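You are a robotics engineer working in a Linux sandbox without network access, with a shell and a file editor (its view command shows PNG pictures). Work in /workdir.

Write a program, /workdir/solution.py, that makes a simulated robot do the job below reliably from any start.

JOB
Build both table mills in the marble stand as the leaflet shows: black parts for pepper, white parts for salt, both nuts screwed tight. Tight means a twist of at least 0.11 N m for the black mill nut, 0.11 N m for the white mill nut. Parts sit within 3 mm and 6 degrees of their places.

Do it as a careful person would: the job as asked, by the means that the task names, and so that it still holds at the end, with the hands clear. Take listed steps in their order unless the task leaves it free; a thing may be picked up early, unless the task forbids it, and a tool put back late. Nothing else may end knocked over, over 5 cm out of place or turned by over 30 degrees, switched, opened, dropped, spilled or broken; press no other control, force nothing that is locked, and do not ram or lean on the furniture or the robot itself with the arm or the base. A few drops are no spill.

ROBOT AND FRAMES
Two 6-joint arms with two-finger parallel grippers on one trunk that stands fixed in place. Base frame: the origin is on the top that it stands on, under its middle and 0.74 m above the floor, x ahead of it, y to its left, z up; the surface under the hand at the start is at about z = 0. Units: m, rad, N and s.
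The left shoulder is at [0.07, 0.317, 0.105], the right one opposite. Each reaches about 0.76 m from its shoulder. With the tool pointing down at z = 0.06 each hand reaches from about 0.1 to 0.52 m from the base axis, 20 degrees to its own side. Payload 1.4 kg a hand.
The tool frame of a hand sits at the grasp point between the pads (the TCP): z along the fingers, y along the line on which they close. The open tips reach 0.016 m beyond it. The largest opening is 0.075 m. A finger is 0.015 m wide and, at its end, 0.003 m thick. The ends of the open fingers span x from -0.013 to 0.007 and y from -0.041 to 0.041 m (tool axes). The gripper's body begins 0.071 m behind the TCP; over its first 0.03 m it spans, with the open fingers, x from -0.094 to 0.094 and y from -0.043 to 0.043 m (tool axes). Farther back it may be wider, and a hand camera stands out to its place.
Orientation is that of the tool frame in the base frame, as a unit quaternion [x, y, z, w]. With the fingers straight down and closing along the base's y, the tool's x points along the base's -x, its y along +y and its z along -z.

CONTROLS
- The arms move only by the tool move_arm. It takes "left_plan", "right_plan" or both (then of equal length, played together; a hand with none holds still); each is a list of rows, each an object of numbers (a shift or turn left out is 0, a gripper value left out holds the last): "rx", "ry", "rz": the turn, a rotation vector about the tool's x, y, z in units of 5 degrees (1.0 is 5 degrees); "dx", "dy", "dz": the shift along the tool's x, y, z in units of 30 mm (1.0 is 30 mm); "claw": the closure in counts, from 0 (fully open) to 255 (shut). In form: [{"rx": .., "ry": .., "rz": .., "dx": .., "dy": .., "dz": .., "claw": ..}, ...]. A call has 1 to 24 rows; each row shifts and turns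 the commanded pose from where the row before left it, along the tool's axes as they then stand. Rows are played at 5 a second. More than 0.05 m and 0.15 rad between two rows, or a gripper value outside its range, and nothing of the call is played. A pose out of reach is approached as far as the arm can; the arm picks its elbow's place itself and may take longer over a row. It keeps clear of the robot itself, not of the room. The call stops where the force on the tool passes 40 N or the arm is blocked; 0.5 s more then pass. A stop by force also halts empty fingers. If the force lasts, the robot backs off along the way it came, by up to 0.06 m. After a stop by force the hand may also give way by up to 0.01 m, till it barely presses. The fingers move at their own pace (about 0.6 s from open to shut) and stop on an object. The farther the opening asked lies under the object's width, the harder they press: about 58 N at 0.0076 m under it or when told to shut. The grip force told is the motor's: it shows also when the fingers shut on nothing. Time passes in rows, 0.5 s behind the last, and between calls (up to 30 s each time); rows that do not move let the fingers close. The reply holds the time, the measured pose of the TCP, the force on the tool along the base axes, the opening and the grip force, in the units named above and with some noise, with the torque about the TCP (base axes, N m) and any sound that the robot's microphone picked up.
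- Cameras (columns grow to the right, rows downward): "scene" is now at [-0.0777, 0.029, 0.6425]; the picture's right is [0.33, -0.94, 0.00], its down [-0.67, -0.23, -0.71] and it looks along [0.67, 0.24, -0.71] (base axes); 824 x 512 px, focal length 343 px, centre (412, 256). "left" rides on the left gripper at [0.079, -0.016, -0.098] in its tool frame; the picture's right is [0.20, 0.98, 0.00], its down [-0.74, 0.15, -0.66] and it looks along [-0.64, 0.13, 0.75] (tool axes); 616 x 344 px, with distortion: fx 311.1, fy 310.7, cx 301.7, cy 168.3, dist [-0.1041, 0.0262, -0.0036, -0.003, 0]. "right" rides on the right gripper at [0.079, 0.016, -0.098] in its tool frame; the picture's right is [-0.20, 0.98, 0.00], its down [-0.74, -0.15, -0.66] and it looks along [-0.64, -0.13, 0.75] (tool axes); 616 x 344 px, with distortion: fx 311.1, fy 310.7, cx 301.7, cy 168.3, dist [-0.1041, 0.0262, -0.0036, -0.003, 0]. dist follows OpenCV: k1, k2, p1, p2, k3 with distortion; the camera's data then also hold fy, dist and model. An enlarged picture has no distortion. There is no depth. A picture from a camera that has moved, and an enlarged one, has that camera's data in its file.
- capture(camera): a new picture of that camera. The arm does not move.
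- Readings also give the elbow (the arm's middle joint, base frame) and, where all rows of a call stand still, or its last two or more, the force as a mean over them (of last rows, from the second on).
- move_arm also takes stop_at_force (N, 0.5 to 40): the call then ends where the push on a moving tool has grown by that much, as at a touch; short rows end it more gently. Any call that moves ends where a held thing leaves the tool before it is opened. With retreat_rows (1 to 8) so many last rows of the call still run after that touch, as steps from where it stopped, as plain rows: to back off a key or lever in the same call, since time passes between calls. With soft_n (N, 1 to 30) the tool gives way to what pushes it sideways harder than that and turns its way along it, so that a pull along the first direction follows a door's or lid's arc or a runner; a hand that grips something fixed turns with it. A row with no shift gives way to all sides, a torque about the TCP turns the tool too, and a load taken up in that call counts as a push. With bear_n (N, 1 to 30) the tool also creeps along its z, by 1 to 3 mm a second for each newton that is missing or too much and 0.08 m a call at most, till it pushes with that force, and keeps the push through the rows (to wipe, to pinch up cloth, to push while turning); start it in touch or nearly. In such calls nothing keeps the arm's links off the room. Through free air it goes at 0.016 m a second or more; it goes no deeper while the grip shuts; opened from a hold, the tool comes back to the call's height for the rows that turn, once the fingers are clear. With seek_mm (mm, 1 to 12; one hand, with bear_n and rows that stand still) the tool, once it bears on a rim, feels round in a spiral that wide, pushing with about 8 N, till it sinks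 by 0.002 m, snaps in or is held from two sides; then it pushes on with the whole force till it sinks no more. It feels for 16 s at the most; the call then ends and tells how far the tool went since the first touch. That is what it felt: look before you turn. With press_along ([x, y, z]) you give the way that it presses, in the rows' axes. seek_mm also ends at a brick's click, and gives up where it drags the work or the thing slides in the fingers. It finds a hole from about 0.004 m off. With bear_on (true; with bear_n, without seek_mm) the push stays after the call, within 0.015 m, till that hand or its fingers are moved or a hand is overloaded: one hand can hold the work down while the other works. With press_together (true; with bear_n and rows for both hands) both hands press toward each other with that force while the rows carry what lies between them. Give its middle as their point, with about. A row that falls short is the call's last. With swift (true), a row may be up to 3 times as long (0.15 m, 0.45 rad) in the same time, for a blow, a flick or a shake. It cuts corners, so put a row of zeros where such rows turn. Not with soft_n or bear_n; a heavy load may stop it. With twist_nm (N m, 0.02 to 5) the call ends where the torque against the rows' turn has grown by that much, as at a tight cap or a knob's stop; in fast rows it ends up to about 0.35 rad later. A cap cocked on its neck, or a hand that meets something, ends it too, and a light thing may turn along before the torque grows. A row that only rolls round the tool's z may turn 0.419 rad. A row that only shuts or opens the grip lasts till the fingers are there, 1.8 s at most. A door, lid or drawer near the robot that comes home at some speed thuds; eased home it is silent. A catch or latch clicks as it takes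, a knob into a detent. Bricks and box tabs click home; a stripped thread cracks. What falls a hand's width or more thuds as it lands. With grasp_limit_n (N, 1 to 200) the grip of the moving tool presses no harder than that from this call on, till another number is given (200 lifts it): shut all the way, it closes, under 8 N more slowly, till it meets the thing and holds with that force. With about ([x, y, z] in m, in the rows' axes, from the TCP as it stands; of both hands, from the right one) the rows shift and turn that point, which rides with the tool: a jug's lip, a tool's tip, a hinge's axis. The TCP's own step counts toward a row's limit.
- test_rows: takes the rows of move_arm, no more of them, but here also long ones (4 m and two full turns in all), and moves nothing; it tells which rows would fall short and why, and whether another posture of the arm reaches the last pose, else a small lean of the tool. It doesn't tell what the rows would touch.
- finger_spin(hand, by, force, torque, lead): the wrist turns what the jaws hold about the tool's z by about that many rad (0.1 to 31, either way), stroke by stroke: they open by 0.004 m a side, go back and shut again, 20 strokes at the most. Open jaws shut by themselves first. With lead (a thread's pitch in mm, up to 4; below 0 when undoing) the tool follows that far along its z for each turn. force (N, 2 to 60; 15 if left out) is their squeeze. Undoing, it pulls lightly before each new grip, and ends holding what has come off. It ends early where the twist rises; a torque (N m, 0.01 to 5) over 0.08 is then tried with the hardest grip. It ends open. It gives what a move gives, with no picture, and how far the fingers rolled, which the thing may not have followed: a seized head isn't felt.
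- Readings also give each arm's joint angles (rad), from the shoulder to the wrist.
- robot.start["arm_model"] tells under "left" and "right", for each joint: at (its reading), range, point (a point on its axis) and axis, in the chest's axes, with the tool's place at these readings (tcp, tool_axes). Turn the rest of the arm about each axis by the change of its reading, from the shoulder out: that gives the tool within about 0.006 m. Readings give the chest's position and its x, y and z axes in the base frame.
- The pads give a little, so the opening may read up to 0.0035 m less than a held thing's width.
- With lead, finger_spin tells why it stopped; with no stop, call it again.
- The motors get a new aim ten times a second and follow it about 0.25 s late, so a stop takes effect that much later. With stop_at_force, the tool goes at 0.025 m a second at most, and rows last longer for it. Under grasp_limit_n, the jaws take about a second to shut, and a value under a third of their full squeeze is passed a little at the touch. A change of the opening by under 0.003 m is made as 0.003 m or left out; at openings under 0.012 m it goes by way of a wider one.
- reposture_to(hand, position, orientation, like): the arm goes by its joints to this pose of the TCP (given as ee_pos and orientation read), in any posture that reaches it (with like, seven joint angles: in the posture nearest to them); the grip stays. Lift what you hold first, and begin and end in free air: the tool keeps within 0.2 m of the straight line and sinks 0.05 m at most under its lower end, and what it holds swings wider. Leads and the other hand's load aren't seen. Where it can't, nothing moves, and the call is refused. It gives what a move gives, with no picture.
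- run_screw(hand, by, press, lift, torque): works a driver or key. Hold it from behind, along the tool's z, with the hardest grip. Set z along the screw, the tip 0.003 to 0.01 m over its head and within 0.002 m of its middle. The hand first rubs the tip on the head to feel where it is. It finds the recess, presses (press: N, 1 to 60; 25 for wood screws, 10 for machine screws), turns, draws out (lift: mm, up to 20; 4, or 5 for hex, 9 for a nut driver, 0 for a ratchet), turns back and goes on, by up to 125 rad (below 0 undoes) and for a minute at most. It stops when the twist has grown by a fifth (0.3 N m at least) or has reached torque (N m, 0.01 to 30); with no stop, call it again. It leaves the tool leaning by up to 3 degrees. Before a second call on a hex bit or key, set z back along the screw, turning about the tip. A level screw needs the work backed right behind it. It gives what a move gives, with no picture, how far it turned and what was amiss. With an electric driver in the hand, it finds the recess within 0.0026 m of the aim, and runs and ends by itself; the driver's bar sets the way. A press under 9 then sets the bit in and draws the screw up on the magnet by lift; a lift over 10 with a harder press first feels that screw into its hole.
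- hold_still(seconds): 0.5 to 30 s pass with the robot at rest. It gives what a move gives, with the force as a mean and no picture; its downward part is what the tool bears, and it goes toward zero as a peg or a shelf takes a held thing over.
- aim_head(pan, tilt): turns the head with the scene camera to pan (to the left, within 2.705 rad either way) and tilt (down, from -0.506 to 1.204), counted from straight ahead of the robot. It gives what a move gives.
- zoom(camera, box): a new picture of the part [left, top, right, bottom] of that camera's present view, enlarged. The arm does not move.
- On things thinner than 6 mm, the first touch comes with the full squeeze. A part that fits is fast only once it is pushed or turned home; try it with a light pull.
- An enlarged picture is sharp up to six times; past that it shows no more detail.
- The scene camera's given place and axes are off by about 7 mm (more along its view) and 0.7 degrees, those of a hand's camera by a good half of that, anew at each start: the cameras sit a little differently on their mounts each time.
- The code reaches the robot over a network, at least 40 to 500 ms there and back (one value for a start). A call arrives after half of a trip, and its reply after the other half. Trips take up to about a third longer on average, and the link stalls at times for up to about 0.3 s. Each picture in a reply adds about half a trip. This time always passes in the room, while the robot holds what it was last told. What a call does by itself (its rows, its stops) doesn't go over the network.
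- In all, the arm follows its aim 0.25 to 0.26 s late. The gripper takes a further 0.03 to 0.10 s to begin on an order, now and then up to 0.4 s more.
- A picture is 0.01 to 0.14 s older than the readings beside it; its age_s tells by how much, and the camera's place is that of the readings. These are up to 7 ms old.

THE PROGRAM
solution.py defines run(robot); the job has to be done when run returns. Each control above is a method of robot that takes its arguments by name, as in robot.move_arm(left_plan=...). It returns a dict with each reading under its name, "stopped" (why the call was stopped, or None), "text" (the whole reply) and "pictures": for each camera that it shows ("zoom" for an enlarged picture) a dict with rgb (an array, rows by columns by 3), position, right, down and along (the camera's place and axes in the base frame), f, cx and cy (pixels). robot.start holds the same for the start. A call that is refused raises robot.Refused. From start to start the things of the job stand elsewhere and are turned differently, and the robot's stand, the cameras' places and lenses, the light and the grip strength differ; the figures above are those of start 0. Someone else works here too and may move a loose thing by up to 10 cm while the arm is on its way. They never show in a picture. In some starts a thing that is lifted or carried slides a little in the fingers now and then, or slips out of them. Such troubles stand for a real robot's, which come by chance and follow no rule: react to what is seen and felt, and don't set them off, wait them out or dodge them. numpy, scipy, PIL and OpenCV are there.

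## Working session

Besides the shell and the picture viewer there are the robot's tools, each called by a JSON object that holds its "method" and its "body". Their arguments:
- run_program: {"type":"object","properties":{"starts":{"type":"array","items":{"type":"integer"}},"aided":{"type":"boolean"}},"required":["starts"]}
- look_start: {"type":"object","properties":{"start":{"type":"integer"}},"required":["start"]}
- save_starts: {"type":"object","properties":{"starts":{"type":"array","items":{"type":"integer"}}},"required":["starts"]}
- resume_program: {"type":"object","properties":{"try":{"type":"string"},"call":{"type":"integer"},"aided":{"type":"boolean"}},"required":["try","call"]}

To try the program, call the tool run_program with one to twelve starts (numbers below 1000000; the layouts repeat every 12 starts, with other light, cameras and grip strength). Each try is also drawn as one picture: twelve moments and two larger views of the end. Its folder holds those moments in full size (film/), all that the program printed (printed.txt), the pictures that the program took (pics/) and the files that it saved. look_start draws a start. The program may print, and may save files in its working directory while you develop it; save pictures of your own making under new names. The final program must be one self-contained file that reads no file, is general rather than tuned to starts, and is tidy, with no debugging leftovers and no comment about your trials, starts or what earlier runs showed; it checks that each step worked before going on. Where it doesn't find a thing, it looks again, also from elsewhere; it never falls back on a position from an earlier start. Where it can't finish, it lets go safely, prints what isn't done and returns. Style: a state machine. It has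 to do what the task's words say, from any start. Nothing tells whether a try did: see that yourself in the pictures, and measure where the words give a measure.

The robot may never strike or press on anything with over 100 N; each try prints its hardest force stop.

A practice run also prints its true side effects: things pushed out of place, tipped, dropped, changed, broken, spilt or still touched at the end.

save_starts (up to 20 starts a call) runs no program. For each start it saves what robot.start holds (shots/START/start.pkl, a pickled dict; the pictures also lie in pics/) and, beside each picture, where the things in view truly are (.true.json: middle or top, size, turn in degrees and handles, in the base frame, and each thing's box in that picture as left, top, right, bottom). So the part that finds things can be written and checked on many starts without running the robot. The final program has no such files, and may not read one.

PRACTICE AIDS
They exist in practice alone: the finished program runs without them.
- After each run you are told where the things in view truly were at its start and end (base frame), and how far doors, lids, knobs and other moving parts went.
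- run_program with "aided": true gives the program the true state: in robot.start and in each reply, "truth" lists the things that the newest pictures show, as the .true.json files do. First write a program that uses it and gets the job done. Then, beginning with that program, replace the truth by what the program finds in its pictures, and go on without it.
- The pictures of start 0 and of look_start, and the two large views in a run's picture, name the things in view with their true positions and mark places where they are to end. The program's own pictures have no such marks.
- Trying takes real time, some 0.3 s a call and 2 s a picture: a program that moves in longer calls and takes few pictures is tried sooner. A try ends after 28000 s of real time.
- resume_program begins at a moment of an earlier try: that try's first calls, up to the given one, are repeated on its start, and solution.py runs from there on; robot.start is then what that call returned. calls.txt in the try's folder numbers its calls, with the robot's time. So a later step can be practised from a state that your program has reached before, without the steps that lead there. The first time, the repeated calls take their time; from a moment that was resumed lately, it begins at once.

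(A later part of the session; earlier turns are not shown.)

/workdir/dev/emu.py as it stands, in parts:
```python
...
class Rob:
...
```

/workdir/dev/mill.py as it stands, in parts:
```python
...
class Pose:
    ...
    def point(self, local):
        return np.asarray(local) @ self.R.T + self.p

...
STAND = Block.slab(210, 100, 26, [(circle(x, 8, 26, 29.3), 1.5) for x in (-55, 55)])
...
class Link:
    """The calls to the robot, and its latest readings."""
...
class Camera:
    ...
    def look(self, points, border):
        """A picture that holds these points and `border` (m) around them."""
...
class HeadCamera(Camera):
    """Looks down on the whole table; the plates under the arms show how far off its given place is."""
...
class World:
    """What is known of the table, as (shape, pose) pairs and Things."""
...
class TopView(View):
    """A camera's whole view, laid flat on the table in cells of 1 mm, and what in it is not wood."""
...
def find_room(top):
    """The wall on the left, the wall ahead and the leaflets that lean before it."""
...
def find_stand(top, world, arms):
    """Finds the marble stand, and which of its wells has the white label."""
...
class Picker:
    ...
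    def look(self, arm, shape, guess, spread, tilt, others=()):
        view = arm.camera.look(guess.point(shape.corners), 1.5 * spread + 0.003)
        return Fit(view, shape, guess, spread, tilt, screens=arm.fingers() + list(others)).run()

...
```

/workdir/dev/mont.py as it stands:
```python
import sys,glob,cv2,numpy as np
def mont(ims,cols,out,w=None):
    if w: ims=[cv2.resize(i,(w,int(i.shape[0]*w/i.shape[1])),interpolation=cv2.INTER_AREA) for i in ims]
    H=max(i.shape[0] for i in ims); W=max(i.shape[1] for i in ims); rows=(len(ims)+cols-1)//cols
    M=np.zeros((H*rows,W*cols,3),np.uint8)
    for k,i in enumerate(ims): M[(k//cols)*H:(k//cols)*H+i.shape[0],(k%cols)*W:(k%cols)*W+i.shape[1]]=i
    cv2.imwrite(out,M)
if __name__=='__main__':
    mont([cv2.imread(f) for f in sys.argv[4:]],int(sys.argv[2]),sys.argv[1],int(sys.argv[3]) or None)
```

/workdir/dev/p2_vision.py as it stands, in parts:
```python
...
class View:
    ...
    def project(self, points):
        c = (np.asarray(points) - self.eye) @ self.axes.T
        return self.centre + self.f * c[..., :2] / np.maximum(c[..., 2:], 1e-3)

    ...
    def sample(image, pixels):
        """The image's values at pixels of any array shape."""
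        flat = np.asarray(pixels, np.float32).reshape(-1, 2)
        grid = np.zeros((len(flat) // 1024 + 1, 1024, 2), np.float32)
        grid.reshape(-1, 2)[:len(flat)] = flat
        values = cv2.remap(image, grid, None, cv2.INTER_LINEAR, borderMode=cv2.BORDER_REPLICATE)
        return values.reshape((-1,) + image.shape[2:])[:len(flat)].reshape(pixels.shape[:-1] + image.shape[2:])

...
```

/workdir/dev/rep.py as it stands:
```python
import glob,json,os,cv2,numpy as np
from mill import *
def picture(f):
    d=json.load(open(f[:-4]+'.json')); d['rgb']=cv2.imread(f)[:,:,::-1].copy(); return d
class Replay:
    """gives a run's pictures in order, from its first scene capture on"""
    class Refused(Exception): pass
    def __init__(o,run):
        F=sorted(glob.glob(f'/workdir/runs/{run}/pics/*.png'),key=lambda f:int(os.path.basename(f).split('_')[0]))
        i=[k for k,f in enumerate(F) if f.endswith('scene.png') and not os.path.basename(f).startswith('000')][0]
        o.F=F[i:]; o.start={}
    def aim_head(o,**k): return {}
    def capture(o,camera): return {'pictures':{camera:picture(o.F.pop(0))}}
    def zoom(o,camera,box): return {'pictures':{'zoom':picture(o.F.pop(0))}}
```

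```bash
cd /workdir/dev; cat p9_fit.py dbg.py ed.py build.sh
```

```text
# ---------------------------------------------------------------------------------- fitting parts in

class Gauge:
    """Tells where a part is in its mill's frame. Each camera measures well across its line of sight."""

    def __init__(self, crew, mill, kind):
        self.crew, self.arm, self.mill, self.kind, self.part = crew, crew.left, mill, kind, SHAPES[kind]
        self.key = 0.044 if kind == "crown" else 0.0        # the height on the part that has to meet its mate
        self.cameras, self.seen, self.place = [self.arm.camera], {}, None
        self.frame = Pose(mill.well)                        # the mill, in the left arm's readings
        self.neighbours = [(other.shape, Pose(other.well - mill.well)) for other in crew.world.mills if other.parts and other is not mill]
        if kind == "jar":
            place = crew.world.stand.shifted(-mill.well)
            self.base = Block(place.point(STAND.corners) / MM, [(place.point(line) / MM, weight) for line, weight in STAND.lines])
            self.span, self.marks = (-0.02, 0.02), np.array(circle(0, 0, 0.01, 0.045))
        else:
            self.base = mill.shapes[STEPS.index(kind) - 1]
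            self.span, self.marks = (0.02, 0.16), np.array(circle(0, 0, 0.07, 0.028) + circle(0, 0, 0.15, 0.02))

    def expected(self):
        return self.frame.inverse() * self.arm.pose * self.arm.grip

    def fingers(self, place):
        """The left fingers for a camera that sees the mill at `place`."""
        return [(shape, place * self.frame.inverse() * pose) for shape, pose in self.arm.fingers()]

    def screens(self, camera, place):
        """What may hide mill or part from this camera, which sees the mill at `place`."""
        return [(shape, place * pose) for shape, pose in self.neighbours] + [self.arm.body(0.7)] * (camera is self.crew.head)

    def find_mill(self, camera, expected):
        """The fit of the mill in a picture that also holds the part. A camera that stands still looks closer."""
        own = camera is self.arm.camera
        place = self.frame if own else self.seen.get(camera.name, Pose(self.mill.well))
        looks = [(0.014, 0.06), (0.003, 0.015)] * (camera.name not in self.seen) or [(0.003, 0.015)] * own
        for spread, tilt in looks + [(vec(0.002, 0.002, 0.0004), 0.004)] * (not own):
            self.frame = place if own else self.frame
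            part = place * expected()
            close = [part.on_axis(-0.025), part.on_axis(0.028), place.on_axis(GATES[self.kind][0][0] - 0.02)]
            marks = place.point(self.marks) if np.isscalar(spread) else close
            view = camera.look(np.vstack([marks, part.point(self.part.corners)]), 2 * np.max(spread))
            screens = self.screens(camera, place) + self.fingers(place) + [(self.part, part)]
            fit = Fit(view, self.base, place, spread, tilt, screens, self.span).run()
            place = fit.pose
        if fit.score < 0.42:
            self.seen.pop(camera.name, None)
            return None
        self.seen[camera.name] = place
        self.frame = place if own else self.frame
        return fit

    def find_hand(self, camera, base, spread):
        """Where the mill would be, going by the left fingers in the picture of another camera."""
        tool = base.pose * self.frame.inverse() * self.arm.pose
        shape = finger_pair(1 if tool.local(base.view.eye)[1] > 0 else -1, self.arm.opening)
        screens = self.screens(camera, base.pose) + [(self.base, base.pose), (self.part, base.pose * self.expected())]
        fit = self.hand = Fit(base.view, shape, tool, spread, 0.015, screens).run()
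        return fit.pose * tool.inverse() * base.pose if fit.score > 0.5 else base.pose

    def find_part(self, camera, base, guess, sights, held):
        """Fits the part in the mill's picture; near the line on which another camera saw it, if one did."""
        spread, tilt = (0.008, 0.1) if self.kind == "jar" else (0.003, 0.04)
        for pose, eye, _ in sights[:1]:
            guess, spread, tilt = pose, lopsided(base.pose.R @ (pose.p - eye), 0.003, 0.001), 0.03
        hand = self.find_hand(camera, base, spread) if held and self.kind != "jar" else base.pose
        screens = self.screens(camera, base.pose) + self.fingers(hand) + [(self.base, base.pose)]
        fit = Fit(base.view, self.part, hand * guess, spread, tilt, screens).run()
        return fit if fit.score > 0.42 else None

    def read(self, resting=None):
        """The part's pose: of the held part, or of one that should be `resting` at this height."""
        arm, sights, held = self.arm, [], resting is None
        expected = self.expected if held else lambda: Pose(UP * resting)
        for camera in self.cameras:
            holder = held and camera is arm.camera
            if holder and self.kind == "jar":
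                arm.review_grip()
                continue
            base = self.find_mill(camera, expected)
            part = base and (arm.find_load(base.view, [(self.base, base.pose)]) if holder else self.find_part(camera, base, expected(), sights, held))
            if part:
                sights.append((base.pose.inverse() * part.pose, base.pose.local(base.view.eye), min(base.score, part.score)))
            self.log(camera, base, part)
        if not sights:
            raise Gone(f"the {self.kind} is not seen at the {self.mill}")
        pose = self.place = self.fuse(sights, expected(), 0.004 if held else 0.0005 if self.kind == "nut" else 0.0015)
        if held:
            part = arm.pose * arm.grip
            self.frame = Pose.along(part.p, self.frame.R @ (expected().axis + UP - pose.axis))
            self.frame = self.frame.shifted(part.on_axis(self.key) - self.frame.point(pose.on_axis(self.key)))
        return pose

    def log(self, *a):
        pass

    def fuse(self, sights, prior, play):
        """Joins the cameras' poses, each weighed by what it can tell, with a prior that has `play` sideways."""
        weights = [np.diag(1 / vec(play, play, 0.006) ** 2)], [np.eye(3) / 0.06 ** 2]
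        values = [prior.on_axis(self.key)], [prior.axis]
        for pose, eye, score in sights:
            distance, way = norm(pose.p - eye), unit(pose.on_axis(self.key) - eye)
            along, sideways = np.outer(way, way), np.outer(*[unit(np.cross(way, UP))] * 2)
            weights[0].append(score ** 2 * ((np.eye(3) - along) / (0.00015 + 0.0005 * distance) ** 2 + along / (0.015 * distance) ** 2))
            weights[1].append(score ** 2 * (sideways / 0.01 ** 2 + (np.eye(3) - sideways) / 0.04 ** 2))
            values[0].append(pose.on_axis(self.key))
            values[1].append(pose.axis)
        point, axis = (np.linalg.solve(sum(W), sum(w @ v for w, v in zip(W, V))) for W, V in zip(weights, values))
        return Pose.along(point - unit(axis) * self.key, unit(axis))

    def tool_for(self, height, nudge):
        """The tool's pose that brings the held part squarely to this height."""
        held = self.arm.pose * self.arm.grip
        turn, key = turn_onto(held.axis, self.frame.axis), held.on_axis(self.key)
        turn *= np.clip(1 - 0.012 / (norm(turn) + 1e-9), 0, 1)
        return self.arm.pose.turned(turn, key).shifted(nudge + UP * (height + self.key) - self.frame.local(key))


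class Fitter:
    """Fits the part in the left hand into its mill, and screws nuts down."""

    SWING = 1.6         # of one stroke at a nut
    NUT_HOLD, NUT_OPENING = 0.007, 0.04

    def __init__(self, crew):
        self.crew, self.world, self.arm = crew, crew.world, crew.left

    def berth(self, mill, kind, grip):
        """A posture that holds a part, gripped like this, over its mill; None if there is none."""
        if grip.axis[2] > -0.7:
            return None
        spins = TURNS + self.crew.chance.uniform(0, 0.17)
        stations = [(HOVERS[kind], 0.0), (GATES[kind][0][0], 0.0), (RELEASES[kind] + 0.003, 0.0)]
        stations += [(SEATS[kind], -self.SWING * share) for share in (0.33, 0.67, 1.0)] * (kind == "nut")
        upright = Pose.along(np.zeros(3), grip.axis).R.T
        R = np.array([[rot(UP * (spin + swing)) @ upright for _, swing in stations] for spin in spins])
        p = mill.well + np.array([UP * height for height, _ in stations]) - R @ grip.p
        planner = self.crew.planner(self.arm, 2 * SHAPES[kind].radius + 0.02, without=(mill, STAND))
        q, slack, room = planner.judge(p, R)
        cost = planner.discomfort(slack, room) + 0.5 * np.abs(q[:, 0, 5] + q[:, -1, 5])
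        return q[np.argmin(cost), 0] if room[np.argmin(cost)] > 0 else None

    def watch_from_side(self, gauge):
        """Brings the right hand's camera to where it sees the fit across the left camera's line of sight."""
        crew, well, kind = self.crew, gauge.mill.well, gauge.kind
        heights = (0.015, 0.03, 0.09) if kind == "jar" else (0.1, 0.125, 0.148, 0.155 + SHAPES[kind].height / 2)
        points = np.array([well + UP * height + level(way) * 0.02 for height, way in zip(heights, (0, 3, 0, 3))])
        screens = self.world.solids(without=(gauge.mill, STAND)) + [self.arm.body(0.5)]
        screens += [(drum(18, 160), Pose(mill.well)) for mill in self.world.mills if mill.parts and mill is not gauge.mill]
        across = self.arm.pose.R @ self.arm.camera.sight
        leans = (0.4, 0.55, 0.7) if kind == "jar" else (0.6, 0.75, 0.9)
        posture = crew.planner(crew.right, WIDEST).vantage(points, screens, leans, unit(across * vec(1, 1, 0)))[1]
        if posture is not None:
            crew.right.open(WIDEST)
            crew.travel(crew.right, posture)
            gauge.cameras.append(crew.right.camera)
        if posture is None or kind == "jar":
            gauge.cameras.append(crew.head)

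    def nudges(self, kind):
        """Where to aim, try after try: on the axis, then beside it, mostly along the left camera's line of sight."""
        along = unit(self.arm.pose.R @ self.arm.camera.sight * vec(1, 1, 0))
        steps = [(0, 0), (0, 0), (-1, 0), (1, 0), (0, 0.8), (0, -0.8), (-1.8, 0), (1.8, 0)]
        return [(a * along + b * np.cross(UP, along)) * {"spring": 2.2, "cone": 0.6}.get(kind, 1.0) * MM for a, b in steps]

    def move_part(self, gauge, height, nudge, step):
        """Moves the part toward this height, until it touches; tells how high it is then."""
        self.arm.slide(gauge.tool_for(height, nudge), step=step, stop_at_force=12)
        self.arm.check_load()
        return gauge.read().p[2]

    def align(self, gauge, gate, nudge, tolerance):
        """Brings the part in line just over a gate, sinking a little with each correction."""
        for clear in (0.011, 0.008, 0.006, 0.005, 0.004, 0.004, 0.004, None):
            place = gauge.place
            miss, over = norm((place.on_axis(gauge.key) - nudge)[:2]), place.p[2] - gate
            if miss < (tolerance if clear else 3 * tolerance) and angle_between(place.axis, UP) < (0.035 if clear else 0.07) and over < 0.009:
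                return
            if clear:
                self.move_part(gauge, gate + np.clip(over, 0.003, clear), nudge, 0.006)
        raise Trouble(f"the {gauge.kind} does not come in line with the {gauge.mill}")

    def back_off(self, gauge):
        self.arm.slide(self.arm.pose.shifted(UP * 0.007), step=0.004)
        gauge.read()

    def insert(self, gauge):
        """Tries the part at each of its gates with a short push, then takes it down to where it is let go."""
        kind = gauge.kind
        for gate, tolerance in GATES[kind]:
            for nudge in self.nudges(kind):
                self.align(gauge, gate, nudge, tolerance)
                if tolerance > 2 * MM or self.move_part(gauge, gate - 0.0055, nudge, 0.003) < gate - 0.002:
                    break
                self.back_off(gauge)
            else:
                raise Trouble(f"the {kind} keeps catching on the {gauge.mill}")
        for nudge in self.nudges(kind)[1:6]:
            if gauge.place.p[2] < RELEASES[kind] + 0.001 or self.move_part(gauge, RELEASES[kind] - 0.001, nudge, 0.003) < RELEASES[kind] + 0.003:
                return
            self.back_off(gauge)
        raise Trouble(f"the {kind} does not go down into the {gauge.mill}")

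    def fit_in(self, mill, posture):
        arm, kind = self.arm, self.arm.load.kind
        self.crew.travel(arm, posture)
        gauge = Gauge(self.crew, mill, kind)
        self.watch_from_side(gauge)
        gauge.read()
        self.insert(gauge)
        if kind == "nut":
            self.start_thread(gauge)
        arm.let_go()
        arm.slide(arm.pose.shifted(-arm.pose.axis * (0.0 if kind == "nut" else 0.05)), step=0.008)
        self.check_seat(gauge)
        mill.add(kind)

    def check_seat(self, gauge):
        kind = gauge.kind
        seat = RELEASES[kind] if kind == "nut" else SEATS[kind]
        if kind == "jar":
            gauge.cameras.remove(self.arm.camera)
        place = gauge.read(resting=seat)
        if abs(place.p[2] - seat) > 0.003 or norm(place.p[:2]) > 0.004 or angle_between(place.axis, UP) > 0.1:
            raise Trouble(f"the {kind} does not sit right in the {gauge.mill}")

    def arc(self, frame, angle, step):
        """The poses that turn the hand about the mill's axis."""
        return [self.arm.pose.turned(frame.axis * turn, frame.p) for turn in np.linspace(0, angle, int(abs(angle) / step) + 2)]

    def pressed_stroke(self, frame, press, twist):
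        """Presses the held nut along the mill's axis and turns it; tells whether the twist stopped that."""
        arm = self.arm
        down = [float(v) for v in -frame.axis @ arm.pose.R]
        stopped = arm.play(arm.rows([arm.pose] * 5 + self.arc(frame, -self.SWING, 0.085)), bear_n=press, press_along=down, twist_nm=twist)
        if not stopped:
            arm.slide(arm.pose.shifted(UP * press * 0.4 * MM))
        return stopped

    def start_thread(self, gauge):
        """Turns the nut onto its thread, and tries it with a light pull."""
        self.pressed_stroke(gauge.frame, 5, 0.3)
        self.arm.check_load()
        self.arm.slide(self.arm.pose.shifted(UP * 0.004), step=0.002, stop_at_force=10)
        if gauge.read().p[2] > RELEASES["nut"] + 0.0015:
            raise Trouble(f"the nut did not take the thread of the {gauge.mill}")
        self.arm.slide(self.arm.pose.shifted(-UP * 0.003), step=0.002, stop_at_force=8)

    def reach_round_nut(self, mill):
        """Brings the open hand over the mill's nut, turned so that it can make a whole stroke."""
        for lean in (0.35, 0.45, 0.55, 0.65):
            posture = self.berth(mill, "nut", tips_at(UP * self.NUT_HOLD, pointing(0.0, lean)).inverse())
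            if posture is not None:
                self.arm.open(self.NUT_OPENING)
                return self.crew.travel(self.arm, posture)
        raise Trouble(f"the left hand cannot turn the nut of the {mill}")

    def aim_at_nut(self, gauge, height, axes):
        """Sets the open fingers round the nut; tells how high the nut is."""
        for _ in range(5):
            height = gauge.read(resting=height).p[2]
            goal = tips_at(gauge.frame.on_axis(height + self.NUT_HOLD), axes)
            miss = norm(goal.p - self.arm.pose.p)
            if miss > 0.0015:
                self.arm.slide(goal, step=0.005, stop_at_force=12 if miss > 0.004 else None)
            if miss < 0.004 and norm(goal.p - self.arm.pose.p) < 0.002:
                return height
        raise Trouble(f"the fingers do not get round the nut of the {gauge.mill}")

    def screw(self, mill):
        """Runs the nut down with light strokes; then presses, so that the jar holds, and turns till the twist rises."""
        self.reach_round_nut(mill)
        arm, gauge = self.arm, Gauge(self.crew, mill, "nut")
        heights = [gauge.read(resting=RELEASES["nut"] - 0.003).p[2]]
        axes = rot(turn_onto(UP, gauge.frame.axis)) @ arm.pose.R
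        heights.append(self.aim_at_nut(gauge, heights[-1], axes))
        while heights[-1] > SEATS["nut"] + 0.0011:
            if len(heights) > 8 and heights[-1] > heights[-8] - 0.0005:
                raise Trouble(f"the nut of the {mill} does not run down")
            arc = self.arc(gauge.frame, -self.SWING, 0.146)
            arm.play([arm.claw_row(0.0), *arm.rows(arc), arm.claw_row(self.NUT_OPENING), *arm.rows(arc[::-1])], grasp_limit_n=GRIP_FORCE)
            self.report(heights[-1], False, False)
            heights.append(self.aim_at_nut(gauge, heights[-1], axes))
        stops, nut = 0, Thing("nut", mill.colour, Pose(mill.well))
        for press in np.linspace(13, 20, 14):
            arm.take(nut, gauge.frame * Pose(UP * heights[-1]), GRIP_FORCE + 10)
            stops = stops + 1 if self.pressed_stroke(gauge.frame, press, 0.33) else 0
            self.report(heights[-1], press, stops)
            arm.open(self.NUT_OPENING)
            arm.load = None
            if stops == 2:
                arm.slide(arm.pose.shifted(0.04 * UP - 0.02 * arm.pose.axis), step=0.01)
                mill.tight = True
                return
            back = rotvec_of(axes @ arm.pose.R.T) @ gauge.frame.axis
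            lift = UP * max(0.0, heights[-1] + self.NUT_HOLD + 0.002 - gauge.frame.local(arm.pose.point(TIPS))[2])
            arm.play(arm.rows([arm.pose] + [pose.shifted(lift) for pose in self.arc(gauge.frame, back, 0.146)]))
            heights.append(self.aim_at_nut(gauge, heights[-1], axes))
        raise Trouble(f"the nut of the {mill} does not get tight")

    def report(self, *a):
        pass
"""dev hooks: prints states, fits and truth; saves overlays."""
import time, pickle, numpy as np, cv2, mill, traceback, os
from mill import *
np.set_printoptions(precision=1,suppress=True,linewidth=190)
T={}; LINK=[None]; NC=[0]; PIC=[0]; OPT=dict(overlay=True,pkl=False,verbose=True)
NAME={'peppercorn jar':('jar','black'),'rock salt jar':('jar','white')}
def kc(o):
    n=o['name'].split()
    if o['name'] in NAME: return NAME[o['name']]
    if n[-1] in STEPS and 'thumb' not in n: return n[-1],'steel' if n[-1] in STEEL else n[0]
_call=Link.call
def call(self,control,**a):
    LINK[0]=self; NC[0]+=1
    if NC[0]>OPT.get('cap',1e9): raise RuntimeError('cap')
    r=_call(self,control,**a)
    if control in('zoom','capture'):
        T['last']=r.get('truth')
    elif any(w in r.get('text','') for w in('reach','meet','thud','crack','click')):
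        print('   !',NC[0],[l for l in r['text'].split('\n') if any(w in l for w in('reach','meet','thud','crack','click'))])
    if control=='move_arm' and r.get('stopped') and OPT['verbose']:
        h='left' if 'left_plan' in a else 'right'
        print('      stop',NC[0],r['stopped'][11:].replace('(left hand)','')[:34],np.array(r[h+'_wrist_force']))
    return r
Link.call=call
def now(): return f"[{NC[0]} t{LINK[0].readings.get('time',0):.0f} cpu{time.process_time():.0f}]" if LINK[0] else '[]'
def draw(view,fits,txt):
    if not OPT['overlay']: return
    im=(255*(view.rgb[:,:,::-1]/255.)**(1/1.4)).astype(np.uint8).copy()
    for k,f in enumerate(fits):
        if f is None: continue
        for u in view.project(f.edges(f.pose)[0]):
            x,y=int(round(u[0])),int(round(u[1]))
            if 0<=x<im.shape[1]-1 and 0<=y<im.shape[0]-1: im[y:y+2,x:x+2]=[(0,255,0),(255,0,255),(0,255,255)][k%3]
    cv2.putText(im,f'{NC[0]} {txt}',(4,14),0,.5,(255,255,0)); os.makedirs('ov',exist_ok=True); cv2.imwrite(f'ov/{NC[0]:04d}_{PIC[0]}.jpg',im,[cv2.IMWRITE_JPEG_QUALITY,88]); PIC[0]+=1
    if OPT['pkl']: pickle.dump(dict(rgb=view.rgb.astype(np.uint8),eye=view.eye,axes=view.axes,f=view.f,centre=view.centre,truth=T.get('last'),poses=[f and (f.guess.p,f.guess.R,f.pose.p,f.pose.R) for f in fits],txt=txt),open(f'ov/{NC[0]:04d}_{PIC[0]-1}.pkl','wb'))
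def wrap_method(cls,name):
    def deco(f):
        old=getattr(cls,name)
        def new(self,*a,**k): return f(old,self,*a,**k)
        new.__name__=name; setattr(cls,name,new)
    return deco
for st in 'wake survey choose search pick deliver screw inspect recover give_up'.split():
    @wrap_method(Job,st)
    def _(old,self,st=st):
        if st not in('choose',): print(now(),st.upper(),*( [self.arm.name,self.thing,self.thing.middle*1000,'lying' if self.thing.lying else '', 'lean',round(np.arccos(-self.grasp.axis[2]),2)] if st=='pick' else []))
        r=old(self)
        if st in('survey','search'):
            w=self.world
            print('    stand',w.stand.p[:2]*1000,np.degrees(bearing(w.stand.R[:,0])).round(),'lack',less(w.wanted(),w.loose),'clutter',len(w.clutter),' '.join(f"{t.kind[:2]}{t.colour[0]}{t.score:.2f}{'' if t.upright else 'L' if t.lying else 'U'}" for t in w.loose))
        return r
def true_rel(g):
    L=T.get('last')
    if not L: return None
    jars=[o for o in L if kc(o)==('jar',g.mill.colour)]
    parts=[o for o in L if kc(o) and kc(o)[0]==g.kind]
    if g.kind=='jar':
        st=[o for o in L if o['name']=='marble mill stand']
        if not st or not jars: return None
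        S=Pose(at_height(st[0]['centre'],0),rot(UP*np.radians(st[0]['yaw'])))
        W=min((S.point(w*vec(1,s,1)) for w in WELLS for s in(1,-1)),key=lambda w:norm(w-g.mill.well))
        return np.r_[(np.array(jars[0]['centre'])-W-UP*.074)*1000,jars[0]['tilt']]
    if not jars or not parts: return None
    j=np.array(jars[0]['centre']); o=min(parts,key=lambda o:norm(np.array(o['centre'])-j-UP*.08))
    return np.r_[(np.array(o['centre'])-j+UP*(.074-g.part.height/2))*1000,o['tilt'],jars[0]['tilt']]
@wrap_method(Gauge,'find_mill')
def _(old,self,camera,expected):
    r=old(self,camera,expected)
    if r is None: print('      no mill in',camera.name,NC[0])
    return r
def log(self,camera,base,part):
    hand=self.__dict__.pop('hand',None)
    if base: draw(base.view,[base,part] if hand is None else [base,part,hand],f'{camera.name} {self.kind} {base.score:.2f} {part.score if part else 0:.2f}')
    self.txt=getattr(self,'txt','')
    if base and part:
        p=base.pose.inverse()*part.pose
        self.txt+=f' {camera.name[0]}{p.on_axis(self.part.height/2)*1000-UP*self.part.height*500}{base.score:.2f}/{part.score:.2f}'
        if hand: self.txt+=f' h{hand.score:.2f}{(base.pose.local(part.guess.on_axis(self.part.height/2))-UP*self.part.height/2)*1000}'
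    elif base: self.txt+=f' {camera.name[0]} nopart'
    t=true_rel(self)
    if t is not None: self.tr=t
Gauge.log=log
@wrap_method(Gauge,'read')
def _(old,self,resting=None):
    self.txt=''; self.tr=None; e=self.expected() if resting is None else None
    p=old(self,resting)
    if e: self.txt+=f' e{e.on_axis(self.part.height/2)*1000-UP*self.part.height*500}'
    if OPT['verbose']: print('     ',NC[0],'G',p.on_axis(self.part.height/2)*1000-UP*self.part.height*500,f'{np.degrees(angle_between(p.axis,UP)):.1f}','true',self.tr,self.txt)
    return p
@wrap_method(Picker,'recognise')
def _(old,self,arm,thing):
    try: return old(self,arm,thing)
    finally:
        F=sorted(self.fits,key=lambda e:-e[1].evidence)
        draw(F[0][1].view,[F[0][1]],f'recog {F[0][0]} {F[0][1].score:.2f}')
        print('    recog',NC[0],' '.join(f"{k}{f.pose.axis[2]:+.1f}:{f.score:.2f}/{f.evidence:.2f}" for k,f in F[:4]),'pale',round(F[0][1].paleness(),2),'off',(F[0][1].pose.on_axis(F[0][1].shape.height/2)-thing.middle)*1000)
@wrap_method(Picker,'look')
def _(old,self,arm,shape,guess,*a,**k):
    f=old(self,arm,shape,guess,*a,**k); draw(f.view,[f],f'look {f.score:.2f}')
    if OPT['verbose']: print('      look',NC[0],f'{f.score:.2f}',arm.pose.local(f.pose.p)*1000)
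    return f
@wrap_method(Arm,'review_grip')
def _(old,self):
    g=self.grip; f=old(self)
    if f: draw(f.view,[f],f'grip {f.score:.2f}')
    if OPT['verbose']: print('      grip',NC[0],g.p*1000,'->',self.grip.p*1000,self.grip.axis,'w',self.opening,f and round(f.score,2))
    return f
def relyaw():
    L=T.get('last') or []; N=[o for o in L if kc(o) and kc(o)[0]=='nut' and o['centre'][2]>.1]
    return [(o['name'][0],(o['yaw']-j['yaw'])%360,j['yaw']) for o in N for j in L if kc(j)==('jar',kc(o)[1])]
Fitter.report=lambda self,h,firm,stopped: print('    stroke',NC[0],round(h*1000,2),firm,stopped,self.arm.reading('wrist_force'),self.arm.reading('wrist_torque').tolist(),relyaw())
@wrap_method(Scout,'search')
def _(old,self):
    n=len(self.blind); t=time.process_time(); r=old(self); print('    search',NC[0],r,n,'->',len(self.blind),[str(t) for t in self.world.loose[-2:]],round(time.process_time()-t,1)); return r
# ---- snapshots for resume
@wrap_method(Job,'choose')
def _(old,self):
    L=self.crew.link; r,L.robot=L.robot,None; rd=L.readings; L.readings={k:v for k,v in rd.items() if k not in('pictures','arm_model')}
    g,self.scout.last_glance=self.scout.last_glance,None
    os.makedirs('snap',exist_ok=True)
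    if OPT.get('snap') and 'wake' not in self.__dict__: pickle.dump(self,open(f'snap/{NC[0]}.pkl','wb'))
    L.robot=r; L.readings=rd; self.scout.last_glance=g
    return old(self)
def resume(robot,run,n,state='choose'):
    import glob
    job=pickle.load(open(glob.glob(f'/workdir/runs/{run}*/snap/{n}.pkl')[0],'rb')); job.crew.link.robot=robot; NC[0]=n; LINK[0]=job.crew.link
    job.scout.unchanged=lambda: (job.scout.__dict__.pop('unchanged'),setattr(job.scout,'last_glance',job.scout.glance()),True)[2]
    job.wake=getattr(job,state); Job.run(job)
def sub(f,a,b,n=1):
    f='/workdir/dev/'+f; s=open(f).read(); assert s.count(a)>=1,(f,a); open(f,'w').write(s.replace(a,b) if n==0 else s.replace(a,b,n))
def between(f,a,b,new):
    f='/workdir/dev/'+f; s=open(f).read(); i=s.index(a); j=s.index(b,i) if b else len(s); open(f,'w').write(s[:i]+new+s[j:])
#!/bin/sh
cd /workdir/dev && cat p[0-9]_*.py > mill.py
```

```bash
cd /workdir/dev; cat t15.py; ls ../runs | tail -8; ls ../shots | head -30; cat ovs.py; cat emu.py | head -60
```

```text
from rep import *
import emu
from mont import mont
ims=[]
for s in ['017_start1','017_start3','016_start0']+list(range(12,24)):
    h=HeadCamera(Link(Replay(s) if isinstance(s,str) else emu.Rob(s))); w=World(); top=TopView(h,3)
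    w.room=find_room(top); find_stand(top,w,[])
    g=np.mgrid[0.05:-0.05:100j,-0.105:0.105:210j,0:0:1j].reshape(3,100,210)[[1,0,2]].transpose(1,2,0)+(0,0,.026)
    px=top.project(w.stand.point(g)); a=top.sample(top.rgb,px); l=top.sample(top.light,px)
    im=np.vstack([(255*(a[60:,:,::-1]/255)**.7),np.repeat(np.clip(l[60:,:,None]*150,0,255),3,2)]).astype(np.uint8); im=cv2.resize(im,None,fx=2,fy=2)
    cv2.putText(im,f'{s} pep x{w.stand.local(w.mills[0].well)[0]:.2f}',(4,14),0,.5,(255,255,0)); ims.append(im)
print([1]);mont(ims,4,'/tmp/a.png')
013_start21
013_start22
013_start23
014_start0
015_start0
016_start0
017_start1
017_start3
0
1
10
11
2
3
4
5
6
7
8
9
import sys,glob,cv2,os
from mont import mont
run,cols,w=sys.argv[1],int(sys.argv[2]),int(sys.argv[3]); sel=[]
F=sorted(glob.glob(f'/workdir/runs/{run}*/ov/*.jpg'),key=lambda f:int(f.split('_')[-1][:-4]))
for a in sys.argv[4:]:
    lo,hi=(a.split('-')*2)[:2]
    sel+=[f for f in F if int(lo)<=int(os.path.basename(f)[:4])<=int(hi)]
mont([cv2.imread(f) for f in sel],cols,'/tmp/a.png',w or None)
from vt import *
import functools
@functools.lru_cache(2)
def mosaic(s):
    R=[rec(f'013_start{s}',n) for n in range(18,54)]
    M=np.vstack([np.hstack([R[j*6+i]['pic']['rgb'] for i in range(6)]) for j in range(6)])
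    return M,rec(f'013_start{s}',8)['pic'],[rec(f'013_start{s}',n) for n in range(9,18)]
def truth(s):
    T={}
    for n in range(8,18):
        for o in rec(f'013_start{s}',n)['truth']: T[o['name'],tuple(o['centre'])]=o
    import lay
    for o in lay.layout(s%12): T[o['name'],tuple(o['centre'])]=o
    return list(T.values())
class Rob:
    class Refused(Exception): pass
    def __init__(o,s):
        o.s=s; o.M,o.P,o.T=mosaic(s); o.n=0
        o.start=dict(pickle.load(open(f'/workdir/shots/{s%12}/start.pkl','rb'))); o.start.update(rec(f'013_start{s}',8)['state']); o.start['pictures']=dict(o.start['pictures'],scene=o.P)
        for h,n in(('left',3),('right',7)):
            r=rec(f'013_start{s}',n); o.start['pictures'][h]=dict(o.start['pictures'][h],**{k:r['pic'][k] for k in('position','right','down','along')})
    def aim_head(o,**k): return {}
    def capture(o,camera): return {'pictures':{camera:o.start['pictures'][camera]}}
    def zoom(o,camera,box):
        o.n+=1
        for t in o.T:
            if np.abs(np.array(t['box'])-box).max()<1: return {'pictures':{'zoom':t['pic']}}
        l,t,r,b=np.round(np.array(box)*6).astype(int); k=824*6/(r-l)
        P=dict(o.P,rgb=cv2.resize(o.M[t:b,l:r],(824,512),interpolation=cv2.INTER_AREA),f=o.P['f']*k,cx=(o.P['cx']-l/6)*k,cy=(o.P['cy']-t/6)*k)
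        return {'pictures':{'zoom':P}}
if __name__=='__main__':
    for n in (9,10,18,19,25): r=rec('013_start12',n); print(r['box'],{k:v for k,v in r['pic'].items() if k in('f','cx','cy')})
    print({k:v for k,v in rec('013_start12',8)['pic'].items() if k in('f','cx','cy')})
    ims=[]
    for s in (12,15,18,19,20,21):
        h=HeadCamera(Link(Rob(s)),'scene')
        for nm in('spring','ring','cone','nut'):
            L=[o for o in truth(s) if nm in o['name'].split()[-1]][:3 if nm=='nut' else 2]
            for o in (L+L)[:3 if nm=='nut' else 2]:
                v=h.look(o['centre'],.01); u=np.clip(v.project(o['centre']).astype(int),70,v.size.astype(int)-70)
                ims.append(cv2.resize((255*(v.rgb[u[1]-70:u[1]+70,u[0]-70:u[0]+70,::-1]/255)**.75).astype(np.uint8),None,fx=1.5,fy=1.5,interpolation=cv2.INTER_CUBIC))
    mont(ims,9,'/tmp/a.png')
```

```bash
cd /workdir/dev; cat > t15.py <<'E'
from rep import *
import emu
from mont import mont
ims=[]
for s in ['017_start1','017_start3','016_start0']+list(range(12,21)):
    h=HeadCamera(Link(Replay(s) if isinstance(s,str) else emu.Rob(s))); w=World(); top=TopView(h,3)
    w.room=find_room(top); find_stand(top,w,[])
    g=np.mgrid[0.05:-0.05:100j,-0.105:0.105:210j,0:0:1j].reshape(3,100,210)[[1,0,2]].transpose(1,2,0)+(0,0,.026)
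    v=top
    if not isinstance(s,str): v=h.look(w.stand.point(STAND.corners),0.0)
    a=v.sample(v.rgb,v.project(w.stand.point(g)))
    im=(255*(a[65:,:,::-1]/255)**.7).astype(np.uint8); im=cv2.resize(im,None,fx=2,fy=2)
    ims.append(im)
mont(ims,3,'/tmp/a.png')
E
python t15.py
```

```text
(no output)
```

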